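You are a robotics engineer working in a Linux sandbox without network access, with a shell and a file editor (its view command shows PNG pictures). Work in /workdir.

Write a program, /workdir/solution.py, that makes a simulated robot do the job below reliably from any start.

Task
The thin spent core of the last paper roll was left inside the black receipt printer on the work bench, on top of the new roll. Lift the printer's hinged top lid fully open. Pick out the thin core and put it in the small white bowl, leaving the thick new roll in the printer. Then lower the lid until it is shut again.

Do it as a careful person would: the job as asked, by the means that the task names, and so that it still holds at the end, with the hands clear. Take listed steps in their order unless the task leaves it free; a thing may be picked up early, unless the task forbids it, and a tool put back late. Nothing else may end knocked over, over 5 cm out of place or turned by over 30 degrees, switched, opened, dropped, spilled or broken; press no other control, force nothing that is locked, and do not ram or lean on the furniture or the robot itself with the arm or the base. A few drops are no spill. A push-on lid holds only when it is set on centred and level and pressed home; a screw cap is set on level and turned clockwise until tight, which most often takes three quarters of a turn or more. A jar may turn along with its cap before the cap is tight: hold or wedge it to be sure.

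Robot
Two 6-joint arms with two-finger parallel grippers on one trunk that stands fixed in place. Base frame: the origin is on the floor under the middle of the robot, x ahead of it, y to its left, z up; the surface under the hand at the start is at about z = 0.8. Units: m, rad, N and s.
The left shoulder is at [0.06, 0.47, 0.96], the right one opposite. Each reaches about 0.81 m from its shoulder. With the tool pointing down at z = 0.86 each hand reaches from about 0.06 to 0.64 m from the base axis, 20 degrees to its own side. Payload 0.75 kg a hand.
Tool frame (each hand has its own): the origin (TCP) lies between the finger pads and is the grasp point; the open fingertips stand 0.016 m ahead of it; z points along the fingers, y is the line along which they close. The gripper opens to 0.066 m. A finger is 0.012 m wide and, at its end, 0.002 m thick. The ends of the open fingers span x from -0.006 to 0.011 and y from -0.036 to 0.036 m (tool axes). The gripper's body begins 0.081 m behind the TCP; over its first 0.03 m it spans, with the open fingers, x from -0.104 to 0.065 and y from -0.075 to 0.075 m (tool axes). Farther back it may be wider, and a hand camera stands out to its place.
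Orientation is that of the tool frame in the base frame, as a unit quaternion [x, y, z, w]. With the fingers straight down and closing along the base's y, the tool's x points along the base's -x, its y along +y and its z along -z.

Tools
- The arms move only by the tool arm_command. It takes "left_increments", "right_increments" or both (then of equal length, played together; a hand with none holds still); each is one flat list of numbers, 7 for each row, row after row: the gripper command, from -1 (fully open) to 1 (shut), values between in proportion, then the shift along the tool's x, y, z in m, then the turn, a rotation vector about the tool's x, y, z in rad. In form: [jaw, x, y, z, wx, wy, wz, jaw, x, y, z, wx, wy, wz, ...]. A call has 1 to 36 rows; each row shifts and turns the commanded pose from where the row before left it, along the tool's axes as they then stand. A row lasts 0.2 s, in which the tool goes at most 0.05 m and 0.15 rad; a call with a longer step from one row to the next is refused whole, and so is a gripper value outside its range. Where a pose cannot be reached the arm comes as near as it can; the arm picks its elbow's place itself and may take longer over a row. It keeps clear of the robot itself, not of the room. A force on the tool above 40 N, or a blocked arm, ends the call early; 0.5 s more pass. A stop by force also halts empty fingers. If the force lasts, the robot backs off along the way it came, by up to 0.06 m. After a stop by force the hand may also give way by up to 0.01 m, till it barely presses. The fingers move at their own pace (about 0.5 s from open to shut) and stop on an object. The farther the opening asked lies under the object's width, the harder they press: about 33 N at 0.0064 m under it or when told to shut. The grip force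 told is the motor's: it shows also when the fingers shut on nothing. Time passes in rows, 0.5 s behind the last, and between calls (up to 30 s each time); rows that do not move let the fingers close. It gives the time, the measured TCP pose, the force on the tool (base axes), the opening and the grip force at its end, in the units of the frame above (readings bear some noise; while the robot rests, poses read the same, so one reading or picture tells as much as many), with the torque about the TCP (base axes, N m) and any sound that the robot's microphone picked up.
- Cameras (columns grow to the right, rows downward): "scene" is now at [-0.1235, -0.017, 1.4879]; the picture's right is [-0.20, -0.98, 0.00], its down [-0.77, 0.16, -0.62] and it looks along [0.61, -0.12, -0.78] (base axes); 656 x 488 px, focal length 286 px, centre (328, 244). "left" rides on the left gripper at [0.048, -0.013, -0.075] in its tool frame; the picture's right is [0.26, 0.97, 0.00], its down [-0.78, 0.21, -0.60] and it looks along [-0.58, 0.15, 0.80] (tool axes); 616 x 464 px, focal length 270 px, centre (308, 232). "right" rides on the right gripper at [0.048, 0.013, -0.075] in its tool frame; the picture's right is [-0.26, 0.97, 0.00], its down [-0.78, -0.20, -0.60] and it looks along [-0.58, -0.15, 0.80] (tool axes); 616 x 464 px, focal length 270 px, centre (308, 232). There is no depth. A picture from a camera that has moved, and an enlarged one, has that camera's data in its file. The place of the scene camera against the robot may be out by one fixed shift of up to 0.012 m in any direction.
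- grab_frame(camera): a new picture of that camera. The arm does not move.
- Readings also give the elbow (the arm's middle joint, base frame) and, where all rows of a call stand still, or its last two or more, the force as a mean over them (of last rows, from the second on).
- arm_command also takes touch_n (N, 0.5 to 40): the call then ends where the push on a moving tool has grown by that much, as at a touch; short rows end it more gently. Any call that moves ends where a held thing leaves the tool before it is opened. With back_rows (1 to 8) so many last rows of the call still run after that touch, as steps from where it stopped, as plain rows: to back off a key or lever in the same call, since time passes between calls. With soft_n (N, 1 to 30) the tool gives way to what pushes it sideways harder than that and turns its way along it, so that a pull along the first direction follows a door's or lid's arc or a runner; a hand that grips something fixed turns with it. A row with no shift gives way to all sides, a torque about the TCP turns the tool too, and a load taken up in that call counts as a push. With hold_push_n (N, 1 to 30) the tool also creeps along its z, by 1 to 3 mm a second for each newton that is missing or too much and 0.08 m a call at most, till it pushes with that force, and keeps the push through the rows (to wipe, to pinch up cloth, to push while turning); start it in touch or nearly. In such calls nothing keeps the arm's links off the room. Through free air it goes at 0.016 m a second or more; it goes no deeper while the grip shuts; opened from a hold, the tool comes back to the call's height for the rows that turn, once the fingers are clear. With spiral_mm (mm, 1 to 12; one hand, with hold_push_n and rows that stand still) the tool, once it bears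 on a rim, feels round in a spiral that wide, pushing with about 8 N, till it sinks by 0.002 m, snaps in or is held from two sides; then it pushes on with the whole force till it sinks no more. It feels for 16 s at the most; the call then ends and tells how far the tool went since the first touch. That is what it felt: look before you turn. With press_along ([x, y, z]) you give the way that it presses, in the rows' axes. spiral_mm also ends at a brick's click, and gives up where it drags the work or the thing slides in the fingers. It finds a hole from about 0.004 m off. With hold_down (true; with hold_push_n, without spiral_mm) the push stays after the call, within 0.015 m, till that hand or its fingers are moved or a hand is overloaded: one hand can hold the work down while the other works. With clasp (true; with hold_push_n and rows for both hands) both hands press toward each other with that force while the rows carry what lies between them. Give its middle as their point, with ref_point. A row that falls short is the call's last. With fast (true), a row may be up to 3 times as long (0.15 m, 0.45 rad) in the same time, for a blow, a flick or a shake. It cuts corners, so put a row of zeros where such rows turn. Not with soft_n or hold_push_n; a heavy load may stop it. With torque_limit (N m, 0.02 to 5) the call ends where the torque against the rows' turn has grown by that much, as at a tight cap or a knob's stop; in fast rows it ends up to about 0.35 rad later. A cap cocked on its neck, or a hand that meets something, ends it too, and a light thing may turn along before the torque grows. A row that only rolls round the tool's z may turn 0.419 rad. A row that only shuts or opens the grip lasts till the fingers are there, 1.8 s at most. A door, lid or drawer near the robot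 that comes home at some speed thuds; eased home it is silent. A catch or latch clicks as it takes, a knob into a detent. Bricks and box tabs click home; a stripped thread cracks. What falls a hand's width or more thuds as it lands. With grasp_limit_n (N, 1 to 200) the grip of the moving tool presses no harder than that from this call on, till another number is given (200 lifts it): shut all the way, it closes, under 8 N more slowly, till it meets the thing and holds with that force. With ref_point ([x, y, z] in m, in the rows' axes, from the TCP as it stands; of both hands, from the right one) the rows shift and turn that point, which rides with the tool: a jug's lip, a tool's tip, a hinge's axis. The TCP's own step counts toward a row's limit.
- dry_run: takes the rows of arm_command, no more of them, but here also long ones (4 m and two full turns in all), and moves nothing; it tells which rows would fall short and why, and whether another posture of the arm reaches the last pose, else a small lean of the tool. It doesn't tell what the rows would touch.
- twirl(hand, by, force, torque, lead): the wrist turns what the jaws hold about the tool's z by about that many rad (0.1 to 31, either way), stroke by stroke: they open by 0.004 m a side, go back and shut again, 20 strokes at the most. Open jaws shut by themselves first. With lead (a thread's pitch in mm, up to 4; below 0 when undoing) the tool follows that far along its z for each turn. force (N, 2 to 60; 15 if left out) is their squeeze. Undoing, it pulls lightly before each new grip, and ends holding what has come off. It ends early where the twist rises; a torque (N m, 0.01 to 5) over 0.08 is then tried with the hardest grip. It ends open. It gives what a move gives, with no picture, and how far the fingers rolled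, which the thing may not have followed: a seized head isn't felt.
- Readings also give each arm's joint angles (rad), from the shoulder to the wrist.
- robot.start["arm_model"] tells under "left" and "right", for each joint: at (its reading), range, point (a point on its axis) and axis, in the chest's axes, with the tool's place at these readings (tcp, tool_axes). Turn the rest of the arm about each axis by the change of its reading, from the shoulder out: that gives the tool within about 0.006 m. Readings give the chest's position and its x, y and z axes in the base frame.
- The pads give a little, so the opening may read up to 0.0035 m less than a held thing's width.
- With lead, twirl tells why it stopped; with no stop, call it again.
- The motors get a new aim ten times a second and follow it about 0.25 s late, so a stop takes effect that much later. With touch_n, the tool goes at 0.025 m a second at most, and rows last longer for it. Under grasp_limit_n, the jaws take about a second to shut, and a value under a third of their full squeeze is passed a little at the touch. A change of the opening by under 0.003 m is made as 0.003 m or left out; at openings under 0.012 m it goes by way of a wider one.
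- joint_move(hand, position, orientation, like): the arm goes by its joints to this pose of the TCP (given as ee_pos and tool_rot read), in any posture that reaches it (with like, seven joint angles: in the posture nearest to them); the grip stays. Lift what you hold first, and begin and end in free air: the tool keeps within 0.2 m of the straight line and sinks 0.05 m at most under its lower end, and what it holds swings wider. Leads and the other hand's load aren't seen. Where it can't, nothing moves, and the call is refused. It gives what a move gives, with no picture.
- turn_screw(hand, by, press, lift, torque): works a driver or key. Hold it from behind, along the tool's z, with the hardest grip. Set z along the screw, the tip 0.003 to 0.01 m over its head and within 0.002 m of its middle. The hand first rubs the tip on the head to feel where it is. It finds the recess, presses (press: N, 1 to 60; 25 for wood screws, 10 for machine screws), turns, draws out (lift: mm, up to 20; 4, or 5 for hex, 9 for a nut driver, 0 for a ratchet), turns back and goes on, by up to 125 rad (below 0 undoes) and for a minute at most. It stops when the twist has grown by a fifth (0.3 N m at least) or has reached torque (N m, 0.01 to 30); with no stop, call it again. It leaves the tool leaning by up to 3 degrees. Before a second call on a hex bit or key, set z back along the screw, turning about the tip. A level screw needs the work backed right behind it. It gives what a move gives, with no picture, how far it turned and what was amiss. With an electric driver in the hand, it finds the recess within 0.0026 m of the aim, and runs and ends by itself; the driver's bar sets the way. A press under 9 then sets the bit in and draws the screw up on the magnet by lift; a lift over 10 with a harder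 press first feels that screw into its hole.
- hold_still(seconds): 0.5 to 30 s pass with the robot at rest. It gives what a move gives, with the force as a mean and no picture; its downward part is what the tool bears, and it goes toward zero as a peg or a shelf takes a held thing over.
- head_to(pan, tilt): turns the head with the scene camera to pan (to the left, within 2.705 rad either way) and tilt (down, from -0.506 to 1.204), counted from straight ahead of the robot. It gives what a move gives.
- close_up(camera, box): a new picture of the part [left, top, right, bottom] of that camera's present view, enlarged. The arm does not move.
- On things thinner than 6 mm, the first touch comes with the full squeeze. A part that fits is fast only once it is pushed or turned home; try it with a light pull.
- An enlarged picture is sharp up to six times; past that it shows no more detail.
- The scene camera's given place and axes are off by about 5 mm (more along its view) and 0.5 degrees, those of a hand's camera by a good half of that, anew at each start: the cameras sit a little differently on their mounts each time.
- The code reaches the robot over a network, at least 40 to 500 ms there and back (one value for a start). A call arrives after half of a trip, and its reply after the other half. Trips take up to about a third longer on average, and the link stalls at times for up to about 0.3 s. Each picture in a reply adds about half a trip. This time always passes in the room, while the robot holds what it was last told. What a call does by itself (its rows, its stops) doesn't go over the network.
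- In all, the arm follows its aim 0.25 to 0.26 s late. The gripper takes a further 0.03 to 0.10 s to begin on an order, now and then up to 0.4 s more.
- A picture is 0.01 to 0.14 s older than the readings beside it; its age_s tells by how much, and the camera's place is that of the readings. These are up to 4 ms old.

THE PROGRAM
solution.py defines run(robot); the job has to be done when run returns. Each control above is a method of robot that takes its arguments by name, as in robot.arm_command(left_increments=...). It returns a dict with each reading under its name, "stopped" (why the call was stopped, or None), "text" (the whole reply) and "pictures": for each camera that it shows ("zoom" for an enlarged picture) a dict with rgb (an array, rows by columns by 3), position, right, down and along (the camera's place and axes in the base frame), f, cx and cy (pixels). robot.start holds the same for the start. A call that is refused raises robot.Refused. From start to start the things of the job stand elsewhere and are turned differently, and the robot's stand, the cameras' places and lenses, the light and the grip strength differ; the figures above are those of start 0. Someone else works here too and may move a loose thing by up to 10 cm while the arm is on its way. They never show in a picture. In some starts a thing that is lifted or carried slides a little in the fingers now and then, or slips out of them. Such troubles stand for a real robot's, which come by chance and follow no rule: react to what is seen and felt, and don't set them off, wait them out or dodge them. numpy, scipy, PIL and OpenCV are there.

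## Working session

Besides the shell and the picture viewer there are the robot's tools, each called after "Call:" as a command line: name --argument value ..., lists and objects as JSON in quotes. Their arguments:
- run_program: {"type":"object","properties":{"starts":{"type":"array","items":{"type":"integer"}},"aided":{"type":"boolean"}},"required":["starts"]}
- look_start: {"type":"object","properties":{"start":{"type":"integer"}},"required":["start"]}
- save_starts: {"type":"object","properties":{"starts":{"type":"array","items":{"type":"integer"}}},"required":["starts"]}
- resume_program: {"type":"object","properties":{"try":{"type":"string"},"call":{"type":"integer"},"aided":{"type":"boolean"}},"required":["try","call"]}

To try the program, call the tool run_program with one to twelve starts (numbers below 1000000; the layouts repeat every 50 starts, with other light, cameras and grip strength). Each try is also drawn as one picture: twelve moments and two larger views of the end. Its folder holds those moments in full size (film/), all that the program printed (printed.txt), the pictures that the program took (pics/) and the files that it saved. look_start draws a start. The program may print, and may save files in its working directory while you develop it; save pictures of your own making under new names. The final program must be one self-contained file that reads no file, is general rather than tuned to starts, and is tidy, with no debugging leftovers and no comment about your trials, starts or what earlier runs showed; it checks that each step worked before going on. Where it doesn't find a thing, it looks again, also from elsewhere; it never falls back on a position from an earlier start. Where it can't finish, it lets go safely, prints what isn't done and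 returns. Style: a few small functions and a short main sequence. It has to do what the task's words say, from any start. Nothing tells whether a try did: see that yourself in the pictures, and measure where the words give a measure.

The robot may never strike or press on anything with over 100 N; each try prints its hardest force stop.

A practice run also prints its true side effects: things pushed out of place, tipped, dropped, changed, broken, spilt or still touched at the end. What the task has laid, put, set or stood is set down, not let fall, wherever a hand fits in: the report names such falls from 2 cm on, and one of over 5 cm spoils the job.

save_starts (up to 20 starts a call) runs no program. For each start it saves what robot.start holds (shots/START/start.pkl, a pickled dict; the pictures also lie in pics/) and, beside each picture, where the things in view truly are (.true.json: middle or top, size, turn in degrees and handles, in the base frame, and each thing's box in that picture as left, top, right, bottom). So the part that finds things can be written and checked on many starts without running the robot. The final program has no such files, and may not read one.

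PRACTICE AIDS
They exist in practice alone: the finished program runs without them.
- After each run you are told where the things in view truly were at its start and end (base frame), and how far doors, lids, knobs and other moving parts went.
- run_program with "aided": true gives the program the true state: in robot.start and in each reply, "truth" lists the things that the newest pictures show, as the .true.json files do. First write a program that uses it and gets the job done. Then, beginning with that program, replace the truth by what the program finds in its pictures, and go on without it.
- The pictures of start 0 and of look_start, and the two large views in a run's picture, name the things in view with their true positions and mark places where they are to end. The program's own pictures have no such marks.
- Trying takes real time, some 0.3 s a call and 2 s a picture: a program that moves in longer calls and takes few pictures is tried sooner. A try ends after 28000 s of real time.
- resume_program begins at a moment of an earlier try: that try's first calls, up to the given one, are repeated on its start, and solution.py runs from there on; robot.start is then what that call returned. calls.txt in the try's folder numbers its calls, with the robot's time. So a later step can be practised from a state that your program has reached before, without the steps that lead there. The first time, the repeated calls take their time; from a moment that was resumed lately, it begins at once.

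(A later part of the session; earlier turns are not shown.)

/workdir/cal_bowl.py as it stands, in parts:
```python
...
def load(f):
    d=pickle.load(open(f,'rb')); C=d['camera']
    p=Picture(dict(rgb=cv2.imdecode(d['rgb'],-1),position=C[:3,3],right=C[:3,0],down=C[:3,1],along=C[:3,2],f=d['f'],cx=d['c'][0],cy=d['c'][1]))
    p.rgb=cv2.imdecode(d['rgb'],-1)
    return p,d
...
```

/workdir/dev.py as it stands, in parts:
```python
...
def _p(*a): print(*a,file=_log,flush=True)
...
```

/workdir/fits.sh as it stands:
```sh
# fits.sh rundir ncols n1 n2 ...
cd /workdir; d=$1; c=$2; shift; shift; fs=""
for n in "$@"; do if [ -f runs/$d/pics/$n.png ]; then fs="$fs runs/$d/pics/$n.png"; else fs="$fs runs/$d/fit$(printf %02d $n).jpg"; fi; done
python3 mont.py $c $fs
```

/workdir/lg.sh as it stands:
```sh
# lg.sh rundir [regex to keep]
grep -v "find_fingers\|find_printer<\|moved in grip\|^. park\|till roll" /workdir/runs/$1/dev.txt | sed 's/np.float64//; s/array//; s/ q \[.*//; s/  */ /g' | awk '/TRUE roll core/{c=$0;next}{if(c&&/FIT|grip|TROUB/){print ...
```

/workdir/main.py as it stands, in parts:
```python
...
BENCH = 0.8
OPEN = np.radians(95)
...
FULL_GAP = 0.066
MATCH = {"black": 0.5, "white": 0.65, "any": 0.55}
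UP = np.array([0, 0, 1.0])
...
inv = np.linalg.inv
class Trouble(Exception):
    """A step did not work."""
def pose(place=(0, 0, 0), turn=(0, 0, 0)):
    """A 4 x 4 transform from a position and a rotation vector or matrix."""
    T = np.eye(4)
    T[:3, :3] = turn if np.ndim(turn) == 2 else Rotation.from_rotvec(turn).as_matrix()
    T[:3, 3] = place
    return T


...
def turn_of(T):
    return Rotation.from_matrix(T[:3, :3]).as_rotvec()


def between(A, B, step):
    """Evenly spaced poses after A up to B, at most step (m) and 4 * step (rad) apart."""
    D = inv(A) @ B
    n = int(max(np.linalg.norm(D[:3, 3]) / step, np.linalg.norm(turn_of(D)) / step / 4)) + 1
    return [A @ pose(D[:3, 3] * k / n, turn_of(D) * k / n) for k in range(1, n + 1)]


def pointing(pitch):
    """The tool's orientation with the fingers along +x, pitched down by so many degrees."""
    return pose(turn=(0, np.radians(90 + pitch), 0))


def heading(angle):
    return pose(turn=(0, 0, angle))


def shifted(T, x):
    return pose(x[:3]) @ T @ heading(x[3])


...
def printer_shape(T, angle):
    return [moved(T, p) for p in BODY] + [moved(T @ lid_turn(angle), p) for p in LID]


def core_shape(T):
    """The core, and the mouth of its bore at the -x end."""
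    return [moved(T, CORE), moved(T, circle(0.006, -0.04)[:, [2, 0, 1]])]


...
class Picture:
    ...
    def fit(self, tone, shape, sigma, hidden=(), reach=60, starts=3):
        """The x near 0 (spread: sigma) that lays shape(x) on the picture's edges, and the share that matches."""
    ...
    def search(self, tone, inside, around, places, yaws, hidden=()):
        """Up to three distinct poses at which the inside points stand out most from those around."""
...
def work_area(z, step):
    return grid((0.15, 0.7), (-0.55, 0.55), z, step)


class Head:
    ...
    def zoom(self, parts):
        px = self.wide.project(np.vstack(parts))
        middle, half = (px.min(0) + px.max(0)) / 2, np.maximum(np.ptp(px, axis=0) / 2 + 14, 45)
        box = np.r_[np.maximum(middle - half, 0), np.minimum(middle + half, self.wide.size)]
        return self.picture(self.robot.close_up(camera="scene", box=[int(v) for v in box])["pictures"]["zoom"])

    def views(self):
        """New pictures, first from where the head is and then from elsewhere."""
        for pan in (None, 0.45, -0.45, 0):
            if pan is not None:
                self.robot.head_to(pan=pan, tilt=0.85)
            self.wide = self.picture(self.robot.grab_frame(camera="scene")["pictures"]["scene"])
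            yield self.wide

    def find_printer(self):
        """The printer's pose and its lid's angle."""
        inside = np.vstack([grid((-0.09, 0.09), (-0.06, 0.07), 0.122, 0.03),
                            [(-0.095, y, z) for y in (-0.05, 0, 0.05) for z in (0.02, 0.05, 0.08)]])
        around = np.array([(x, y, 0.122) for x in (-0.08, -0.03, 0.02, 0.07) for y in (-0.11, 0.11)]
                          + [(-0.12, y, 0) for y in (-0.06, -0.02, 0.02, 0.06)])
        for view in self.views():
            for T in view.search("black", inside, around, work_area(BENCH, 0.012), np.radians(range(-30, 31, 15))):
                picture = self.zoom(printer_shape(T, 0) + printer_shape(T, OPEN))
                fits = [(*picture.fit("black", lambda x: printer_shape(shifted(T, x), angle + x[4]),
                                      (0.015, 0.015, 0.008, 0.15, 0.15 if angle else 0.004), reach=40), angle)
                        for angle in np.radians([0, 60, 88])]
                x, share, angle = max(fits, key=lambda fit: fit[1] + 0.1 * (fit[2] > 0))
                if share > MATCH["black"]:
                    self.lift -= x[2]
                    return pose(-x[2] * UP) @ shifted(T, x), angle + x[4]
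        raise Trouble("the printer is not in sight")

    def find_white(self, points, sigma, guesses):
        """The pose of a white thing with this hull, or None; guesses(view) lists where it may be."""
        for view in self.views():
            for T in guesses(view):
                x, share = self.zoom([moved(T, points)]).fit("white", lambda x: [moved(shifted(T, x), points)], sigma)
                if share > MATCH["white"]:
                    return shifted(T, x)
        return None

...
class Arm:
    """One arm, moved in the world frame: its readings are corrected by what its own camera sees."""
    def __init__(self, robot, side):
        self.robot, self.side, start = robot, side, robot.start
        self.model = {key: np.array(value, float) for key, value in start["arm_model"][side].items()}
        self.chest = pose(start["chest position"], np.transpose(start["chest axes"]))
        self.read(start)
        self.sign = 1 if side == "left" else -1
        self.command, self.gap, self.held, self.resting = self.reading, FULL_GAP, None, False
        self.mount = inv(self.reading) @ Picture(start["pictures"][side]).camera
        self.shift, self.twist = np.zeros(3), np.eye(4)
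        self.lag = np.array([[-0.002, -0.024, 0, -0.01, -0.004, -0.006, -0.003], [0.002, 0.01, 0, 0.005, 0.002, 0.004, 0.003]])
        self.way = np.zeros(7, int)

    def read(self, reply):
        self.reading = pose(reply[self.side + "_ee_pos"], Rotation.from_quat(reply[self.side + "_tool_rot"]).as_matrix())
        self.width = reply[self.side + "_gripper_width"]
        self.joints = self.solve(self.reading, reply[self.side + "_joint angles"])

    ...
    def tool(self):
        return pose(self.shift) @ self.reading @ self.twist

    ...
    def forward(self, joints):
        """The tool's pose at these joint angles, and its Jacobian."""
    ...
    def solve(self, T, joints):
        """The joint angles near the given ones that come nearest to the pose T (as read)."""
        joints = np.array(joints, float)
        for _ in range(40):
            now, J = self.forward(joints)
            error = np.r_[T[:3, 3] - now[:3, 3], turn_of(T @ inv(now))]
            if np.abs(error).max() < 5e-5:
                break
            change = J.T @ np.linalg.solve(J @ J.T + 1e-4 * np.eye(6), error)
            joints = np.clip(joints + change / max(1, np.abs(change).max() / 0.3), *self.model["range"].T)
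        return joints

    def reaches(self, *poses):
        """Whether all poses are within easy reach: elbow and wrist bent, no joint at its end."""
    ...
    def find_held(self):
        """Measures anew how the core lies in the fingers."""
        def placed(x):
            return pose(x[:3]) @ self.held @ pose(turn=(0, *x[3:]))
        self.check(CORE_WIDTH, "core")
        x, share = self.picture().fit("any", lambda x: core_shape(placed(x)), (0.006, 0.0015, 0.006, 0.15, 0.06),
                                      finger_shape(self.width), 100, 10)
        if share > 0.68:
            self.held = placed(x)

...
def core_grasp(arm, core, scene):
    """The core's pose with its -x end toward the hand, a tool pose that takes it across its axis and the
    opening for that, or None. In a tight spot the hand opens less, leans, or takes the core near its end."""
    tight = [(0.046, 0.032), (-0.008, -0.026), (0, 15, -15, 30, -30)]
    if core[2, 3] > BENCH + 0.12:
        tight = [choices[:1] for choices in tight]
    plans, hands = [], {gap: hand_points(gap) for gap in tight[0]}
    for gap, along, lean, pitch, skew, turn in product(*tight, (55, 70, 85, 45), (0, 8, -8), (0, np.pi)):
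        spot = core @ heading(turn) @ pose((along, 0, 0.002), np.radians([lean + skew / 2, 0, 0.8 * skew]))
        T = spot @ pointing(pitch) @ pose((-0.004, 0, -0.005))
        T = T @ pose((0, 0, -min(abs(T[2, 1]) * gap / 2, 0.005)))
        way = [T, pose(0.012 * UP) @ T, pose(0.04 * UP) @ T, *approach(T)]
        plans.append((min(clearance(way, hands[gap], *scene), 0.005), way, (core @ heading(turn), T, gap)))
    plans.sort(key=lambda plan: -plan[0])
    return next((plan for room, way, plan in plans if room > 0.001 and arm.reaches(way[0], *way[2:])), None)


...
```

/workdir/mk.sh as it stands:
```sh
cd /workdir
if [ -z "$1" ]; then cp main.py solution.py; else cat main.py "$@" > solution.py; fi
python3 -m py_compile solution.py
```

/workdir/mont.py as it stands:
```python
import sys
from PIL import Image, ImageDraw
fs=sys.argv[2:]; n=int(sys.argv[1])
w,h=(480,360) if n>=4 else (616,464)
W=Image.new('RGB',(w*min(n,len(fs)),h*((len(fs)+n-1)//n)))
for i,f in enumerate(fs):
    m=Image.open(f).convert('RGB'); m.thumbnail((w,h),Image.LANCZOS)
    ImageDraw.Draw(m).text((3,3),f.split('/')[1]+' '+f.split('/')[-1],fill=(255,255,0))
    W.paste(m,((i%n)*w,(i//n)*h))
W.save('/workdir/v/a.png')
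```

```bash
cd /workdir && cat > t_solve.py <<'EOF'
import pickle,numpy as np
from main import *
np.set_printoptions(precision=3,suppress=True,linewidth=170)
class R: pass
r=R(); r.start=pickle.load(open('shots/10/start.pkl','rb'))
for lim in (None,.35):
 for side,A,B in (('left',pose((.3,.44,1.1))@heading(-.1)@pointing(80),pose((.452,.095,1.11))@heading(-np.pi/2)@pointing(75)),('right',pose((.35,-.2,1.0))@heading(np.pi/2)@pointing(55),pose((.53,.12,.985))@heading(np.pi/2)@pointing(58))):
    a=Arm(r,side); q=a.solve(A,a.joints)
    if lim: a.model['range'][3,0]=lim
    print(side,lim)
    for T in (between(A,B,.025)+between(B,pose((0,0,-.06))@B,.025))[-6:]:
        q=a.solve(T,q); F=a.forward(q)[0]; print(T[:3,3],'err',(F-T)[:3,3],np.degrees(turn_of(F@inv(T))).round(1),q)
EOF
python3 t_solve.py; python3 mont.py 4 runs/019_start10/fit146.jpg runs/019_start10/fit187.jpg runs/012_start4/fit07.jpg runs/012_start6/fit06.jpg
```

```text
left None
[0.433 0.138 1.109] err [-0.  0. -0.] [-0. -0. -0.] [ 0.659  0.42   0.     0.837  0.173  1.697 -0.69 ]
[0.442 0.117 1.109] err [-0.  0. -0.] [-0. -0.  0.] [ 0.675  0.562  0.     0.596  0.192  1.802 -0.743]
[0.452 0.095 1.11 ] err [-0.006  0.005 -0.005] [ 0.1 -0.1 -0. ] [ 0.69   0.861  0.     0.035  0.225  2.066 -0.757]
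[0.452 0.095 1.09 ] err [-0.001  0.001 -0.016] [ 2.2  2.7 -0. ] [ 0.69   0.918  0.     0.035  0.229  2.07  -0.754]
[0.452 0.095 1.07 ] err [-0.02   0.003 -0.154] [18.  23.9  4.9] [ 0.697  1.222  0.     0.035  0.29   2.199 -0.6  ]
[0.452 0.095 1.05 ] err [-0.021  0.002 -0.134] [18.  24.2  5.6] [ 0.699  1.222  0.     0.035  0.296  2.199 -0.583]
right None
[0.506 0.077 0.987] err [-0.031 -0.036 -0.016] [-0.6 -0.8 -0.7] [ 0.779  1.094  0.     0.152  0.372  1.48  -0.74 ]
[0.518 0.099 0.986] err [-0.045 -0.053 -0.023] [-0.8 -1.1 -0.9] [ 0.79   1.105  0.     0.152  0.358  1.466 -0.732]
[0.53  0.12  0.985] err [-0.058 -0.07  -0.028] [-1.  -1.4 -1.2] [ 0.8    1.116  0.     0.152  0.345  1.453 -0.724]
[0.53  0.12  0.965] err [-0.055 -0.066 -0.025] [-1.  -1.3 -1.2] [ 0.8    1.144  0.     0.152  0.347  1.428 -0.733]
[0.53  0.12  0.945] err [-0.053 -0.063 -0.021] [-1.  -1.2 -1.2] [ 0.8    1.172  0.     0.152  0.349  1.402 -0.743]
[0.53  0.12  0.925] err [-0.051 -0.061 -0.018] [-1.  -1.2 -1.2] [ 0.8    1.2    0.     0.152  0.352  1.375 -0.752]
left 0.35
[0.433 0.138 1.109] err [-0.  0. -0.] [-0. -0. -0.] [ 0.659  0.42   0.     0.837  0.173  1.697 -0.69 ]
[0.442 0.117 1.109] err [-0.  0. -0.] [-0. -0.  0.] [ 0.675  0.562  0.     0.596  0.192  1.802 -0.743]
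[0.452 0.095 1.11 ] err [-0.019  0.015 -0.073] [10.4 12.6  0. ] [ 0.69   0.833  0.     0.35   0.228  2.063 -0.755]
[0.452 0.095 1.09 ] err [ 0. -0.  0.] [ 0.  0. -0.] [ 0.69   0.701  0.     0.413  0.209  1.853 -0.806]
[0.452 0.095 1.07 ] err [-0.  0. -0.] [-0. -0.  0.] [ 0.69   0.624  0.     0.628  0.203  1.719 -0.834]
[0.452 0.095 1.05 ] err [-0.  0. -0.] [ 0. -0. -0.] [ 0.69   0.587  0.     0.762  0.201  1.623 -0.854]
right 0.35
[0.506 0.077 0.987] err [-0.211 -0.103 -0.073] [-60.8  73.3 -43. ] [0.818 1.222 0.    0.35  0.961 2.199 0.738]
[0.518 0.099 0.986] err [-0.091 -0.124 -0.177] [-12.4 -30.3 144. ] [ 0.899  1.222  0.     0.35  -0.053  1.699  3.054]
[0.53  0.12  0.985] err [-0.18  -0.19  -0.109] [ 46.7 -16.6 131.8] [0.749 1.222 0.    0.35  0.627 2.199 3.054]
[0.53  0.12  0.965] err [-0.053 -0.069 -0.007] [ 32.  -70.5  69.9] [0.652 0.876 0.    0.921 1.215 1.031 3.054]
[0.53  0.12  0.945] err [-0.016 -0.027  0.003] [-14.9 -91.8 106.7] [0.823 1.025 0.    0.476 0.325 0.892 3.054]
[0.53  0.12  0.925] err [-0.175 -0.197 -0.06 ] [ 39.2 -12.5 134.6] [0.766 1.222 0.    0.35  0.508 2.199 3.054]
```

View /workdir/v/a.png

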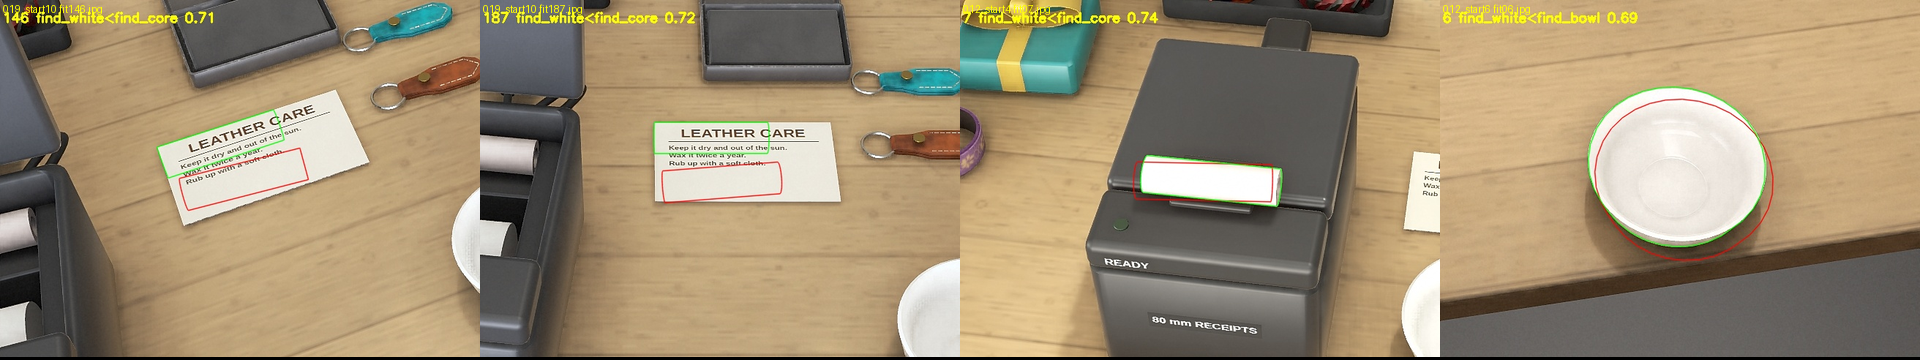

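```bash
cd /workdir && python3 - <<'EOF'
s=open('main.py').read()
def rep(a,b):
    global s
    assert s.count(a)==1,(s.count(a),a)
    s=s.replace(a,b)
rep('''        joints = np.array(joints, float)
        for _ in range(40):''','''        joints, (low, high) = np.array(joints, float), self.model["range"].T
        for _ in range(30):''')
rep('''            change = J.T @ np.linalg.solve(J @ J.T + 1e-4 * np.eye(6), error)
            joints = np.clip(joints + change / max(1, np.abs(change).max() / 0.3), *self.model["range"].T)
''','''            J = J * np.where(error @ J > 0, joints < high, joints > low)
            change = J.T @ np.linalg.solve(J @ J.T + (1e-5 + error @ error) * np.eye(6), error)
            joints = np.clip(joints + change, low, high)
''')
rep('''        self.chest = pose(''','''        self.model["range"][3, 0] = 0.35  # a straighter elbow could turn inside out
        self.chest = pose(''')
rep('''                if share > MATCH["white"]:
                    return shifted(T, x)''','''                if share > 0.77:
                    return shifted(T, x)''')
open('main.py','w').write(s)
EOF
sed -i 's/for lim in (None,.35)/for lim in (None,)/' t_solve.py; python3 t_solve.py; cat > t_solve2.py <<'EOF'
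import pickle,numpy as np,time,main,main_v4
from main import *
class R: pass
r=R(); r.start=pickle.load(open('shots/10/start.pkl','rb'))
A,B=main.Arm(r,'right'),main_v4.Arm(r,'right'); rng=np.random.default_rng(1); n=np.zeros((2,2),int); worst=0;t=[0,0]
for k in range(500):
    T=pose(rng.uniform((.22,-.5,.82),(.55,.25,1.05)))@heading(rng.uniform(-1.7,1.7))@pointing(rng.uniform(35,85))
    t0=time.time();a=A.reaches(T);t1=time.time();b=B.reaches(T);t[0]+=t1-t0;t[1]+=time.time()-t1; n[int(a),int(b)]+=1
print(n,t)
EOF
python3 t_solve2.py
```

```text
left None
[0.433 0.138 1.109] err [-0.  0. -0.] [ 0. -0. -0.] [ 0.659  0.42   0.     0.837  0.173  1.697 -0.69 ]
[0.442 0.117 1.109] err [-0.  0. -0.] [ 0. -0. -0.] [ 0.675  0.561  0.     0.597  0.191  1.802 -0.743]
[0.452 0.095 1.11 ] err [-0.006  0.005 -0.005] [-0.1 -0.1  0. ] [ 0.69   0.705  0.     0.35   0.213  1.909 -0.793]
[0.452 0.095 1.09 ] err [-0.  0. -0.] [ 0. -0.  0.] [ 0.69   0.701  0.     0.414  0.209  1.852 -0.806]
[0.452 0.095 1.07 ] err [-0.  0. -0.] [0. 0. 0.] [ 0.69   0.624  0.     0.628  0.203  1.719 -0.834]
[0.452 0.095 1.05 ] err [-0.  0. -0.] [ 0. -0. -0.] [ 0.69   0.587  0.     0.761  0.201  1.624 -0.854]
right None
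[0.506 0.077 0.987] err [-0.034 -0.034 -0.015] [ 0.4 -0.3 -0.2] [ 0.779  0.996  0.     0.35   0.398  1.381 -0.784]
[0.518 0.099 0.986] err [-0.049 -0.049 -0.021] [ 0.6 -0.5 -0.3] [ 0.79   1.008  0.     0.35   0.392  1.365 -0.777]
[0.53  0.12  0.985] err [-0.063 -0.065 -0.026] [ 0.8 -0.6 -0.4] [ 0.8    1.019  0.     0.35   0.386  1.349 -0.772]
[0.53  0.12  0.965] err [-0.06  -0.062 -0.022] [ 0.7 -0.6 -0.4] [ 0.8    1.047  0.     0.35   0.389  1.324 -0.782]
[0.53  0.12  0.945] err [-0.058 -0.059 -0.019] [ 0.7 -0.6 -0.3] [ 0.8    1.075  0.     0.35   0.391  1.299 -0.793]
[0.53  0.12  0.925] err [-0.055 -0.057 -0.016] [ 0.6 -0.5 -0.3] [ 0.8    1.103  0.     0.35   0.394  1.274 -0.805]
[[170   1]
 [  0 329]] [8.981818437576294, 10.388496160507202]
```

```bash
cd /workdir; python3 - <<'EOF'
import json
B={}
for s in range(20):
    J={}
    for f in ('scene','left','right'): J.update({t['name']:t for t in json.load(open(f'shots/{s}/pics/000_{f}.true.json'))['things']})
    B[s]=J['small bowl']['centre'][:2]
open('fault.py','w').write('''
# ---------------- fault injection ----------------
_B=%r
FAULTS={0:('r','take_core',1,1.0),8:('r','make_way',1,.5),4:('r','make_way',1,.25),10:('r','make_way',1,1.0),7:('r','lay_in_bowl',1,1.0),9:('r','lay_core',1,1.0),
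 11:('l','swing_lid',2,.9),13:('l','swing_lid',6,.5),2:('l','make_way',1,.4),1:('l','take_core',1,1.0),16:('r','lay_in_bowl',1,.6),5:('l','make_way',1,.15),
 18:('r','take_core',1,.5),15:('l','swing_lid',3,.5),6:('r','make_way',1,.12),17:('r','make_way',1,.35),3:('r','make_way',1,.5),12:('r','lay_in_bowl',1,.5)}
_F={}
_play=Arm.play
def _play2(self,rows,**k):
    if not _F:
        b=np.array([t for t in _T['r'].get('truth',self.robot.start['truth']) if t['name']=='small bowl'][0]['centre'][:2]) if 0 else None
    f=_sys._getframe(1)
    while f.f_code.co_name in('follow','_follow2','go','travel','close_in'): f=f.f_back
    w=_F.get('w')
    if w and self.gap==0 and len(rows)>2 and (self.side[0],f.f_code.co_name)==w[:2]:
        _F['n']=_F.get('n',0)+1
        if _F['n']==w[2]:
            n=max(1,int(len(rows)*w[3])); c=self.command
            for row in rows[n:][::-1]: c=c@inv(pose(row[:3],row[3:]))
            _play(self,rows[:n]); self.gap=FULL_GAP; _play(self,[[0]*6]*4); self.gap=0; _play(self,[[0]*6]*4)
            _p('FAULT',w,'at',self.tool[:3,3]); self.command=self.reading
            return False
    return _play(self,rows,**k)
Arm.play=_play2
_run1=run
def run(robot):
    b=[t for t in robot.start['truth'] if t['name']=='small bowl']
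    if b: _F['w']=FAULTS.get(min(_B,key=lambda s:np.hypot(*(np.array(_B[s])-b[0]['centre'][:2]))))
    print('fault:',_F.get('w')); _run1(robot)
'''%B)
EOF
bash mk.sh dev.py fault.py
```

```text
(no output)
```

Call:
run_program --starts '[100,108,111]' --aided true

```text
start 100: the program ran to its end; ended at 228 s after 155 calls; force stops 0; side effects: none; picture: runs/020_start100/film.png
truly, at the start (base frame, m): receipt printer paper lid middle [0.474, 0.1, 0.912], turned to -0.0 degrees (shut 0.0, open 95.0); spent roll core middle [0.4, 0.1, 0.94], turned -90.0 degrees; small bowl middle [0.399, -0.086, 0.821], turned -53.0 degrees; receipt printer middle [0.45, 0.1, 0.861], turned -90.0 degrees; leather strap middle [0.515, -0.6, 0.802], turned -92.0 degrees; corded bracelet middle [0.55, -0.39, 0.808], turned -90.0 degrees; ribbon bracelet middle [0.525, 0.34, 0.811], turned -90.0 degrees
truly, at the end (base frame, m): receipt printer paper lid middle [0.471, 0.101, 0.912], turned to -0.0 degrees (shut 0.0, open 95.0); spent roll core middle [0.4, -0.084, 0.828], turned -91.0 degrees; small bowl middle [0.399, -0.086, 0.821], turned -53.0 degrees; sponge middle [0.55, 0.5, 0.816]; ribbon bracelet middle [0.525, 0.34, 0.811], turned -90.0 degrees; corded bracelet middle [0.55, -0.39, 0.808], turned -90.0 degrees; leather strap middle [0.515, -0.6, 0.802], turned -92.0 degrees; leather strap middle [0.57, -0.58, 0.802], turned -90.0 degrees
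truly, parts that move: receipt printer paper lid turns from 0 (shut) to 95 (open) degrees: -0 at the start, -0 to 95 on the way, -0 at the end; press ram slides from 0 (shut) to 30 (open) mm: 0 at the start, 0 to 0 on the way, 0 at the end; brown fob rivet slides from 0 (shut) to 3 (open) mm: 0 at the start, 0 to 0 on the way, 0 at the end; brown fob key ring turns from -120 (shut) to 120 (open) degrees: -0.1 at the start, -0.1 to -0.1 on the way, -0.1 at the end; teal fob rivet slides from 0 (shut) to 3 (open) mm: 0 at the start, 0 to 0 on the way, 0 at the end; teal fob key ring turns from -120 (shut) to 120 (open) degrees: -0.1 at the start, -0.1 to -0.1 on the way, -0.1 at the end
fault: ('r', 'take_core', 1, 1.0)
Trying again: the right arm was stopped on its way
Trying again: the left hand does not see the printer where it was
Done: the core is in the bowl and the lid is shut.

start 108: the program ran to its end; ended at 235 s after 153 calls; force stops 0; side effects: none; picture: runs/020_start108/film.png
truly, at the start (base frame, m): receipt printer paper lid middle [0.474, 0.1, 0.912], turned to -0.0 degrees (shut 0.0, open 95.0); spent roll core middle [0.4, 0.1, 0.94], turned -90.0 degrees; small bowl middle [0.392, -0.131, 0.821], turned -54.0 degrees; receipt printer middle [0.45, 0.1, 0.861], turned -90.0 degrees; ribbon bracelet middle [0.525, 0.34, 0.811], turned -90.0 degrees; care card middle [0.535, -0.072, 0.801], turned -90.0 degrees
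truly, at the end (base frame, m): receipt printer paper lid middle [0.47, 0.107, 0.912], turned to -0.0 degrees (shut 0.0, open 95.0); spent roll core middle [0.393, -0.134, 0.83], turned -92.0 degrees; small bowl middle [0.392, -0.131, 0.821], turned -54.0 degrees; corded bracelet middle [0.55, -0.39, 0.808], turned -90.0 degrees; ribbon bracelet middle [0.525, 0.34, 0.811], turned -90.0 degrees; sponge middle [0.55, 0.5, 0.816]; leather strap middle [0.515, -0.6, 0.802], turned -92.0 degrees; leather strap middle [0.57, -0.58, 0.802], turned -90.0 degrees; receipt printer middle [0.446, 0.106, 0.861], turned -90.0 degrees
truly, parts that move: receipt printer paper lid turns from 0 (shut) to 95 (open) degrees: -0 at the start, -0 to 95 on the way, -0 at the end; press ram slides from 0 (shut) to 30 (open) mm: 0 at the start, 0 to 0 on the way, 0 at the end; press lever turns from 0 (shut) to 63 (open) degrees: -0 at the start, -0 to -0 on the way, -0 at the end; brown fob key ring turns from -120 (shut) to 120 (open) degrees: -0.1 at the start, -0.1 to -0.1 on the way, -0.1 at the end; brown fob rivet slides from 0 (shut) to 3 (open) mm: 0 at the start, 0 to 0 on the way, 0 at the end; teal fob key ring turns from -120 (shut) to 120 (open) degrees: -0.1 at the start, -0.1 to -0.1 on the way, -0.1 at the end; teal fob rivet slides from 0 (shut) to 3 (open) mm: 0 at the start, 0 to 0 on the way, 0 at the end; burnishing wheel turns from 0 (shut) to 360 (open) degrees: -0 at the start, -0 to -0 on the way, -0 at the end
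fault: ('r', 'make_way', 1, 0.5)
Trying again: the right arm was stopped on its way
Done: the core is in the bowl and the lid is shut.

start 111: the program ran to its end; ended at 206 s after 137 calls; force stops 0; side effects: none; picture: runs/020_start111/film.png
truly, at the start (base frame, m): receipt printer paper lid middle [0.474, 0.15, 0.912], turned to -0.0 degrees (shut 0.0, open 95.0); spent roll core middle [0.4, 0.15, 0.94], turned -90.0 degrees; small bowl middle [0.407, -0.217, 0.821], turned 75.0 degrees; receipt printer middle [0.45, 0.15, 0.861], turned -90.0 degrees; care card middle [0.535, -0.022, 0.801], turned -90.0 degrees
truly, at the end (base frame, m): receipt printer paper lid middle [0.474, 0.154, 0.912], turned to -0.0 degrees (shut 0.0, open 95.0); spent roll core middle [0.407, -0.218, 0.828], turned -91.0 degrees; small bowl middle [0.407, -0.217, 0.821], turned 75.0 degrees; ribbon bracelet middle [0.525, 0.39, 0.811], turned -90.0 degrees; leather strap middle [0.515, -0.55, 0.802], turned -92.0 degrees; sponge middle [0.55, 0.55, 0.816]; corded bracelet middle [0.55, -0.34, 0.808], turned -90.0 degrees; receipt printer middle [0.45, 0.154, 0.861], turned -91.0 degrees; leather strap middle [0.57, -0.53, 0.802], turned -90.0 degrees; box lid middle [0.642, 0.36, 0.832], turned -86.0 degrees; press lever middle [0.749, -0.364, 1.098], turned to -0.0 degrees (shut 0.0, open 63.0); gift box middle [0.642, 0.36, 0.816], turned -86.0 degrees
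truly, parts that move: receipt printer paper lid turns from 0 (shut) to 95 (open) degrees: -0 at the start, -0 to 95 on the way, -0 at the end; tool drawer slides from 0 (shut) to 320 (open) mm: 0 at the start, 0 to 0 on the way, 0 at the end; burnisher switch turns from 0 (shut) to 60 (open) degrees: 0 at the start, 0 to 0 on the way, 0 at the end; burnishing wheel turns from 0 (shut) to 360 (open) degrees: -0 at the start, -0 to -0 on the way, -0 at the end; brown fob rivet slides from 0 (shut) to 3 (open) mm: 0 at the start, 0 to 0 on the way, 0 at the end; brown fob key ring turns from -120 (shut) to 120 (open) degrees: -0.1 at the start, -0.1 to -0.1 on the way, -0.1 at the end; teal fob rivet slides from 0 (shut) to 3 (open) mm: 0 at the start, 0 to 0 on the way, 0 at the end; teal fob key ring turns from -120 (shut) to 120 (open) degrees: -0.1 at the start, -0.1 to -0.1 on the way, -0.1 at the end
fault: ('l', 'swing_lid', 2, 0.9)
Trying again: the lid's tab is not in the left hand
Done: the core is in the bowl and the lid is shut.
```

```bash
cd /workdir && for r in 020_start100 020_start108; do echo "== $r"; bash lg.sh $r | sed -n '/FAULT/,$p' | grep -E "FAULT|TROUB|FIT|find_core|roll core|pt printer" | grep -v find_bowl | head -24 | cut -c1-130; done
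```

```text
== 020_start100
FAULT ('r', 'take_core', 1, 1.0) at [0.4111 0.0886 0.989 ]
 TRUE roll core ([0.401, 0.101, 0.94], -97.0, 0)
TROUBLE the right arm was stopped on its way
 FIT 17 find_white<find_core white share 0.97 x [-10. -18.5 2.6 193. ]
 find_core (([0.4137, 0.0968, 0.9396]), (83.1)) 
 FIT 18 sight<close_in any share 0.95 x [ 9.2 -10.2 2.4 3.8 -17.6 -11.7]
 FIT 19 sight<close_in any share 0.95 x [ 0.5 -0.8 -0.8 -0.8 -0.5 -4.2]
 FIT 20 sight<close_in any share 0.94 x [ 2.8 -2.6 1.7 1.1 7.8 -2.9]
 FIT 21 sight<close_in any share 0.91 x [ 2.8 -0.4 0.8 0.9 2.4 -1.2]
 TRUE roll core ([0.402, 0.1, 0.985], -96.0, 4)
 FIT 22 find_held<take_core any share 0.91 x [ 0.8 0.2 -0.1 -1.1 3.1]
 TRUE roll core ([0.377, -0.289, 0.848], -92.0, 5)
 FIT 26 sight<close_in black share 0.91 x [ 6.8 -14.1 4.4 27.4 -18.1 -10.7]
 FIT 27 sight<close_in black share 0.80 x [ 0.1 -0.5 -1.3 -3.9 -2.6 7.3]
 FIT 28 sight<close_in black share 0.74 x [ 1. -0.4 0.2 2.8 3.9 3. ]
 TRUE roll core ([0.377, -0.29, 0.848], -92.0, 5)
 TRUE pt printer ([0.45, 0.1, 0.862], -90.0, 1)
 TRUE roll core ([0.377, -0.29, 0.848], -92.0, 5)
 TRUE pt printer ([0.45, 0.101, 0.861], -90.0, 0)
 TRUE roll core ([0.378, -0.29, 0.848], -92.0, 5)
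 FIT 33 sight<close_in black share 0.32 x [ 14.1 -8.2 -28.7 51.6 9.3 -9.2]
TROUBLE the left hand does not see the printer where it was
 TRUE roll core ([0.407, -0.12, 0.9], -91.0, 4)
 FIT 42 find_held<lay_in_bowl any share 0.96 x [-0.4 -0.1 0.9 -8.8 -0.8]
== 020_start108
FAULT ('r', 'make_way', 1, 0.5) at [ 0.3966 -0.1954 0.9921]
 TRUE roll core ([0.329, -0.184, 0.811], -58.0, 150)
TROUBLE the right arm was stopped on its way
 find_core None 
 FIT 18 sight<close_in black share 0.81 x [ 18.3 5.1 -4.4 -62.9 38.8 -41.4]
 FIT 19 sight<close_in black share 0.76 x [ 1.6 0.7 0.2 -3.1 0.3 -3.4]
 FIT 20 sight<close_in black share 0.66 x [ 2.5 -0.1 0.8 -0.2 -3.2 -5. ]
 TRUE pt printer ([0.45, 0.1, 0.861], -91.0, 0)
 TRUE pt printer ([0.45, 0.101, 0.861], -91.0, 0)
 FIT 29 find_white<find_core white share 0.95 x [-2.5 3.5 3.4 37.8]
 find_core (([ 0.3386, -0.1985, 0.8144]), (122.2)) 
 FIT 30 sight<close_in any share 0.87 x [ 6.5 -11.8 -2.8 -13.2 4.7 -13.4]
 FIT 31 sight<close_in any share 0.86 x [ 0.6 -0.3 0.8 -0.9 2.2 -0.7]
 FIT 32 sight<close_in any share 0.87 x [-0.2 -0.1 1. -2.7 -3.3 -1.6]
 FIT 33 sight<close_in any share 0.80 x [-0. -0.1 0.9 -0.4 -1.2 -0.2]
 TRUE roll core ([0.338, -0.185, 0.836], -69.0, 134)
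 FIT 34 find_held<take_core any share 0.53 x [ 2.9 0.5 -3.7 46.4 -26.4]
 TRUE roll core ([0.377, -0.351, 0.826], -91.0, 143)
 TRUE roll core ([0.397, -0.165, 0.879], -93.0, 136)
 FIT 36 find_held<lay_in_bowl any share 0.82 x [ 5.4 0.3 6.7 191.5 -3.5]
 TRUE roll core ([0.398, -0.164, 0.878], -93.0, 136)
 FIT 37 sight<close_in white share 0.95 x [ 5.1 -1.9 -0.6 24.8 6.1 -10.3]
 TRUE roll core ([0.385, -0.127, 0.856], -90.0, 145)
 FIT 38 find_held<lay_in_bowl any share 0.82 x [ 5.3 -0.1 6.6 203.7 0.7]
```

```bash
cd /workdir && grep -n "FIT 3[0-9] \|find_printer (\|TROUB\|paper lid" runs/020_start100/dev.txt | sed -n '/FIT 30/,$p' | head -22 | cut -c1-140; bash lg.sh 020_start108 | sed -n '/FIT 33/,/FIT 36/p' | cut -c1-140; bash fits.sh 020_start100 4 30 31 32 33
```

```text
111:  FIT 30 find_printer<g black share 0.59 x [  26.   -13.6    8.2 -258.1   -0. ]
112:  FIT 31 find_printer<g black share 0.54 x [  25.2  -13.7    9.1 -258.5 -349.7]
113:  FIT 32 find_printer<g black share 0.46 x [  26.   -13.4    8.3 -252.6  -40.5]
114:   find_printer (array([0.6552, 0.0963, 0.8   ]), np.float64(0.2)) 40.0
117:  FIT 33 sight<close_in black share 0.32 x [ 14.1  -8.2 -28.7  51.6   9.3  -9.2]
118:TROUBLE the left hand does not see the printer where it was
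121:  FIT 34 find_fingers<park black share 0.83 x [-0.   0.   0.1]
122:  FIT 35 find_printer<g black share 0.57 x [  24.   -13.6   14.2 -258.5   -0. ]
123:  FIT 36 find_printer<g black share 0.42 x [  -2.7    1.    -0.6  -60.8 -382.4]
124:  FIT 37 find_printer<g black share 0.47 x [   2.4  -13.7   -1.2 -258.    59.3]
125:  FIT 38 find_printer<g black share 0.67 x [ 10.3  21.2  -4.1 266.2  -0.1]
126:  FIT 39 find_printer<g black share 0.87 x [ 16.1  22.3 -12.1 253.1 553.6]
128:   find_printer (array([0.4663, 0.0963, 0.8   ]), np.float64(-0.5)) 91.9
165:   find_printer (array([0.4667, 0.0964, 0.8   ]), np.float64(-0.5)) 92.2
177:      TRUE  paper lid 92.5
179:      TRUE  paper lid 69.7
181:      TRUE  paper lid 69.6
183:      TRUE  paper lid 44.0
185:      TRUE  paper lid 43.9
186:      TRUE  paper lid 20.3
191:      TRUE  paper lid -0.0
203:   find_printer (array([0.4618, 0.0971, 0.8   ]), np.float64(-0.4)) 0.0
 FIT 33 sight<close_in any share 0.80 x [-0. -0.1 0.9 -0.4 -1.2 -0.2]
r take_core t138 to [ 0.352 -0.221 0.824] err [ 1.1 -0.3 0.2] rot [-0. -0.1 -0. ] w 0.046 F [5. 0. 5.]
 grip [(0.0658, 0.0), (0.0216, 10.0)]
r take_core t144 to [ 0.352 -0.221 0.869] err [ 2.6 -0.1 -1.3] rot [-0.3 -0.4 0.2] w 0.0216 F [ 5. 1. -7.]
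 TRUE roll core ([0.338, -0.185, 0.836], -69.0, 134)
 FIT 34 find_held<take_core any share 0.53 x [ 2.9 0.5 -3.7 46.4 -26.4]
r make_way t150 to [ 0.385 -0.392 0.852] err [1.8 2.1 2.8] rot [ 1.1 -0.3 1. ] w 0.0216 F [ 4. -1. 8.]
 TRUE roll core ([0.377, -0.351, 0.826], -91.0, 143)
 FIT 35 find_white<find_bowl white share 0.90 x [-8.8 -3.5 1.3 -0. ]
 find_bowl (([ 0.4052, -0.1455, 0.8013]), (-0.0)) 
r lay_in_bowl t156 to [ 0.405 -0.199 0.909] err [-1.8 -0.4 0.9] rot [-0.1 0.1 -0.4] w 0.0214 F [-14. -9. -2.]
 TRUE roll core ([0.397, -0.165, 0.879], -93.0, 136)
 FIT 36 find_held<lay_in_bowl any share 0.82 x [ 5.4 0.3 6.7 191.5 -3.5]
```

View /workdir/v/a.png

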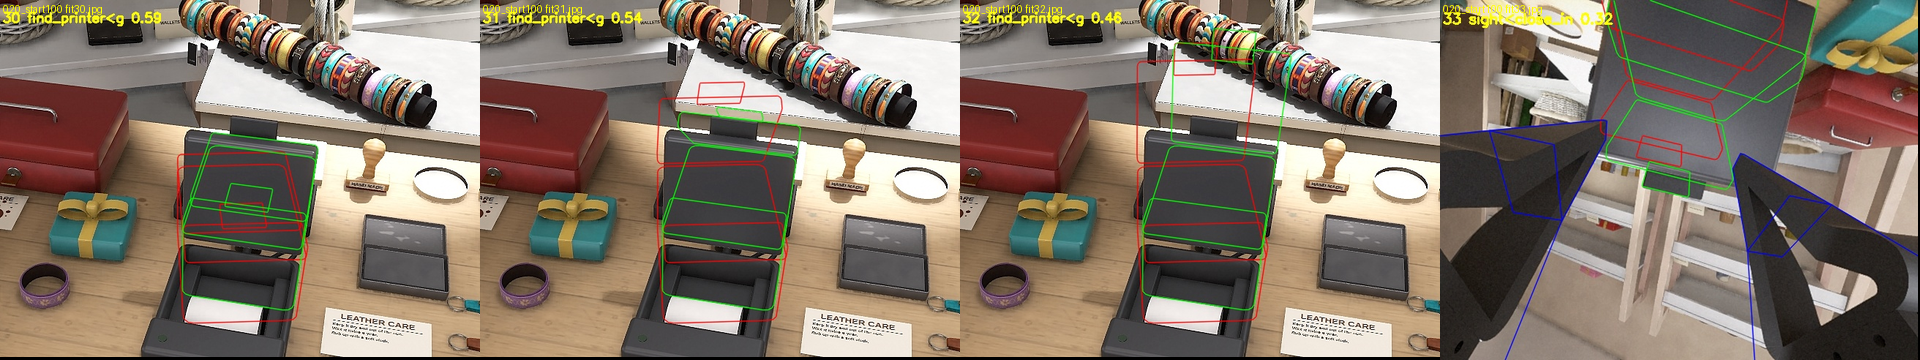

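```bash
cd /workdir; python3 - <<'EOF'
import glob,re,collections,numpy as np
rows=[]
for f in sorted(glob.glob('/workdir/runs/01[3-9]*/dev.txt')+glob.glob('/workdir/runs/02*/dev.txt')):
    cur=[]
    for l in open(f):
        m=re.search(r'FIT (\d+) find_printer<\w+ black share ([\d.]+)',l)
        if m: cur.append((int(m.group(1)),float(m.group(2))))
        m=re.search(r'find_printer \(array\(\[([\d.]+)\s*,.*\) (-?[\d.]+)$',l.strip())
        if m:
            rows.append((f.split('/')[3],cur[-3][0],float(m.group(1)),float(m.group(2)),[c[1] for c in cur])); cur=[]
sh=[r for r in rows if abs(r[3])<5]; op=[r for r in rows if abs(r[3])>=5]
print(len(sh),len(op))
print('shut: share of shut',np.percentile([r[4][-3] for r in sh],[0,5,50,100]),'best open alt minus shut',np.percentile([max(r[4][-2:])-r[4][-3] for r in sh],[0,50,95,100]))
print('open: best',np.percentile([max(r[4][-2:]) for r in op],[0,1,5,50,100]),'open minus shut',np.percentile([max(r[4][-2:])-r[4][-3] for r in op],[0,1,5,50,100]))
for r in rows:
    if len(r[4])>3 or max(r[4][-3:])<.72 or (abs(r[3])>1 and abs(r[3]-93)>4): print(r)
EOF
bash fits.sh 020_start108 3 33 34 36
```

```text
110 113
shut: share of shut [0.76   0.7745 0.8    0.92  ] best open alt minus shut [-0.44   -0.34   -0.2645 -0.16  ]
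open: best [0.54 0.73 0.74 0.79 0.87] open minus shut [-0.05   0.11   0.176  0.24   0.34 ]
('020_start100', 30, 0.6552, 40.0, [0.59, 0.54, 0.46])
('020_start100', 38, 0.4663, 91.9, [0.57, 0.42, 0.47, 0.67, 0.87, 0.87])
```

View /workdir/v/a.png

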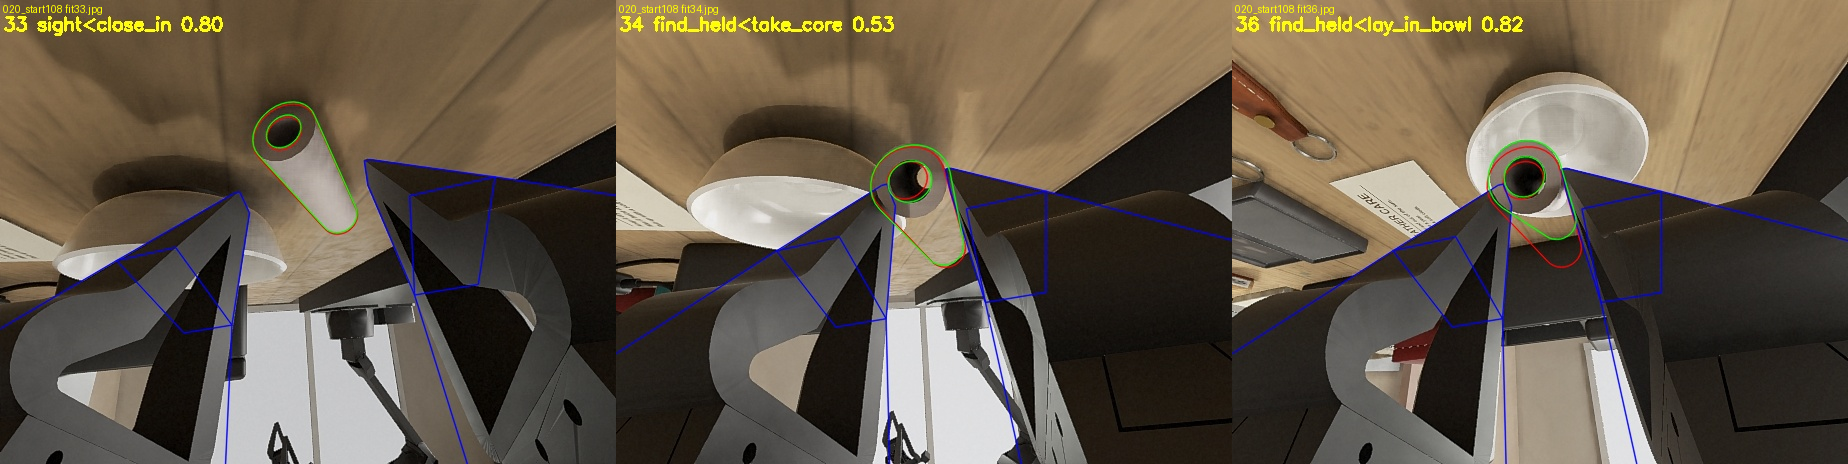

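```bash
cd /workdir && python3 - <<'EOF'
s=open('main.py').read()
def rep(a,b):
    global s
    assert s.count(a)==1,(s.count(a),a)
    s=s.replace(a,b)
a=s.index('''        for view in self.views():
            for T in view.search("black"'''); b=s.index('''        raise Trouble("the printer is not in sight")''')
s=s[:a]+'''        for view in self.views():
            best, found = 0.62, None
            for T in view.search("black", inside, around, work_area(BENCH, 0.012), np.radians(range(-30, 31, 15))):
                picture = self.zoom(printer_shape(T, 0) + printer_shape(T, OPEN))
                for angle in np.radians([0, 60, 88]):
                    x, share = picture.fit("black", lambda x: printer_shape(shifted(T, x), angle + x[4]),
                                           (0.015, 0.015, 0.008, 0.15, 0.15 if angle else 0.004), reach=40)
                    if share > best:
                        best, found, height = share, (pose(-x[2] * UP) @ shifted(T, x), angle + x[4]), x[2]
                if best > 0.72:
                    break
            if found:
                self.lift -= height
                return found
'''+s[b:]
rep('''            return pose(x[:3]) @ self.held @ pose(turn=(0, *x[3:]))
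''','''            return pose(x[:3], (0, x[3], 0)) @ self.held @ heading(x[4])
''')
rep('(0.006, 0.0015, 0.006, 0.15, 0.06)','(0.006, 0.0015, 0.006, 0.22, 0.06)')
rep('''    tight = [(0.046, 0.032), (-0.008, -0.026), (0, 15, -15, 30, -30)]''','''    tight = [(-0.008, -0.024), (0.046, 0.032), (0, 15, -15, 30, -30)]''')
rep('for gap in tight[0]}','for gap in tight[1]}')
rep('for gap, along, lean, pitch','for along, gap, lean, pitch')
open('main.py','w').write(s)
EOF
cat t_held4.py; cat cal_bowl.py | head -12
```

```text
import numpy as np,glob,pickle,cv2,re,sys,time
src=open('main.py').read()
for a,b in zip(sys.argv[1::2],sys.argv[2::2]):
    assert a in src; src=src.replace(a,b)
import types; M=types.ModuleType('main'); exec(src,M.__dict__); sys.modules['main']=M
from main import *
from cal_bowl import load
np.set_printoptions(precision=1,suppress=True)
def frame(P):
    a,b=P[:32].mean(0),P[32:].mean(0); x=(b-a)/np.linalg.norm(b-a); c=(a+b)/2
    y=P[0]-a; y/=np.linalg.norm(y); return pose(c,np.c_[x,y,np.cross(x,y)])
S=np.array((0.006,0.006,0.15,0.06,0.0015))
def fit(p,d,H):
    def placed(x): return pose(x[[0,4,1]]) @ H @ pose(turn=(0, x[2], x[3]))
    x,q=p.fit('grey',lambda x:core_shape(placed(x)),S,d['hidden'],100); return placed(x),q
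rng=np.random.default_rng(1); last=None; t0=time.time()
for run in sorted(glob.glob('runs/012*')):
  for l in open(run+'/dev.txt'):
    m=re.search(r'FIT (\d+) find_held',l)
    if m:
      p,d=load(f'{run}/fit{int(m[1]):02d}.pkl'); H=frame(d['parts0'][0])
      if H[2,0]<0: H=H@heading(np.pi)
      pass
      H,q0=fit(p,d,H); last=H; ok=[];bad=[]
      for k in range(10):
        x=rng.standard_normal(5)*S*(.7,.7,.7,.3,.5)
        G,q=fit(p,d,pose(x[[0,4,1]]) @ H @ pose(turn=(0, x[2], x[3])))
        e=np.abs(moved(G,[(-.04,0,0),(.04,0,0)])-moved(H,[(-.04,0,0),(.04,0,0)])).max()
        (ok if e<.003 else bad).append(round(q,2))
      print(run[5:],m[1],round(q0,2),len(ok),'bad',np.array(bad)*100)
print(time.time()-t0)
import pickle,cv2,numpy as np,sys
from main import *
np.set_printoptions(precision=1,suppress=True)
def load(f):
    d=pickle.load(open(f,'rb')); C=d['camera']
    p=Picture(dict(rgb=cv2.imdecode(d['rgb'],-1),position=C[:3,3],right=C[:3,0],down=C[:3,1],along=C[:3,2],f=d['f'],cx=d['c'][0],cy=d['c'][1]))
    p.rgb=cv2.imdecode(d['rgb'],-1)
    return p,d
if __name__=='__main__':
  ims=[]
  for f in sys.argv[1:]:
    p,d=load(f); c=d['parts'][0].mean(0); c[2]=0.8
```

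```bash
cd /workdir && cat > t_held5.py <<'EOF'
import numpy as np,glob,re
from main import *
from cal_bowl import load
np.set_printoptions(precision=0,suppress=True)
def frame(P):
    a,b=P[:32].mean(0),P[32:].mean(0); x=(b-a)/np.linalg.norm(b-a); c=(a+b)/2
    y=P[0]-a; y/=np.linalg.norm(y); return pose(c,np.c_[x,y,np.cross(x,y)])
o=[]
for run in sorted(glob.glob('runs/016*')+glob.glob('runs/020*')):
  for l in open(run+'/dev.txt'):
    m=re.search(r'FIT (\d+) find_held',l)
    if m:
      p,d=load(f'{run}/fit{int(m[1]):02d}.pkl'); H=frame(d['parts0'][0])
      x,q=p.fit('any',lambda x:core_shape(pose(x[:3],(0,x[3],0))@H@heading(x[4])),(0.006,0.0015,0.006,0.22,0.06),d['hidden'],100,10)
      o.append((d['q'],q))
      if abs(q-d['q'])>.05 or abs(x[3])>.06: print(run,m[1],round(d['q'],2),round(q,2),x*1000)
print(len(o),np.mean(o,0)*100,np.min(o,0)*100)
EOF
python3 t_held5.py; bash mk.sh dev.py fault.py
```

```text
runs/016_start59 28 0.91 0.91 [  3.  -0.   7. 146. -24.]
runs/020_start108 34 0.53 0.57 [  1.   0.   1. 220. -23.]
runs/020_start108 36 0.82 0.95 [  1.   0.   7. 345.  -4.]
runs/020_start108 38 0.82 0.82 [ -1.  -0.   5. 205.  -0.]
44 [89. 90.] [53. 57.]
```

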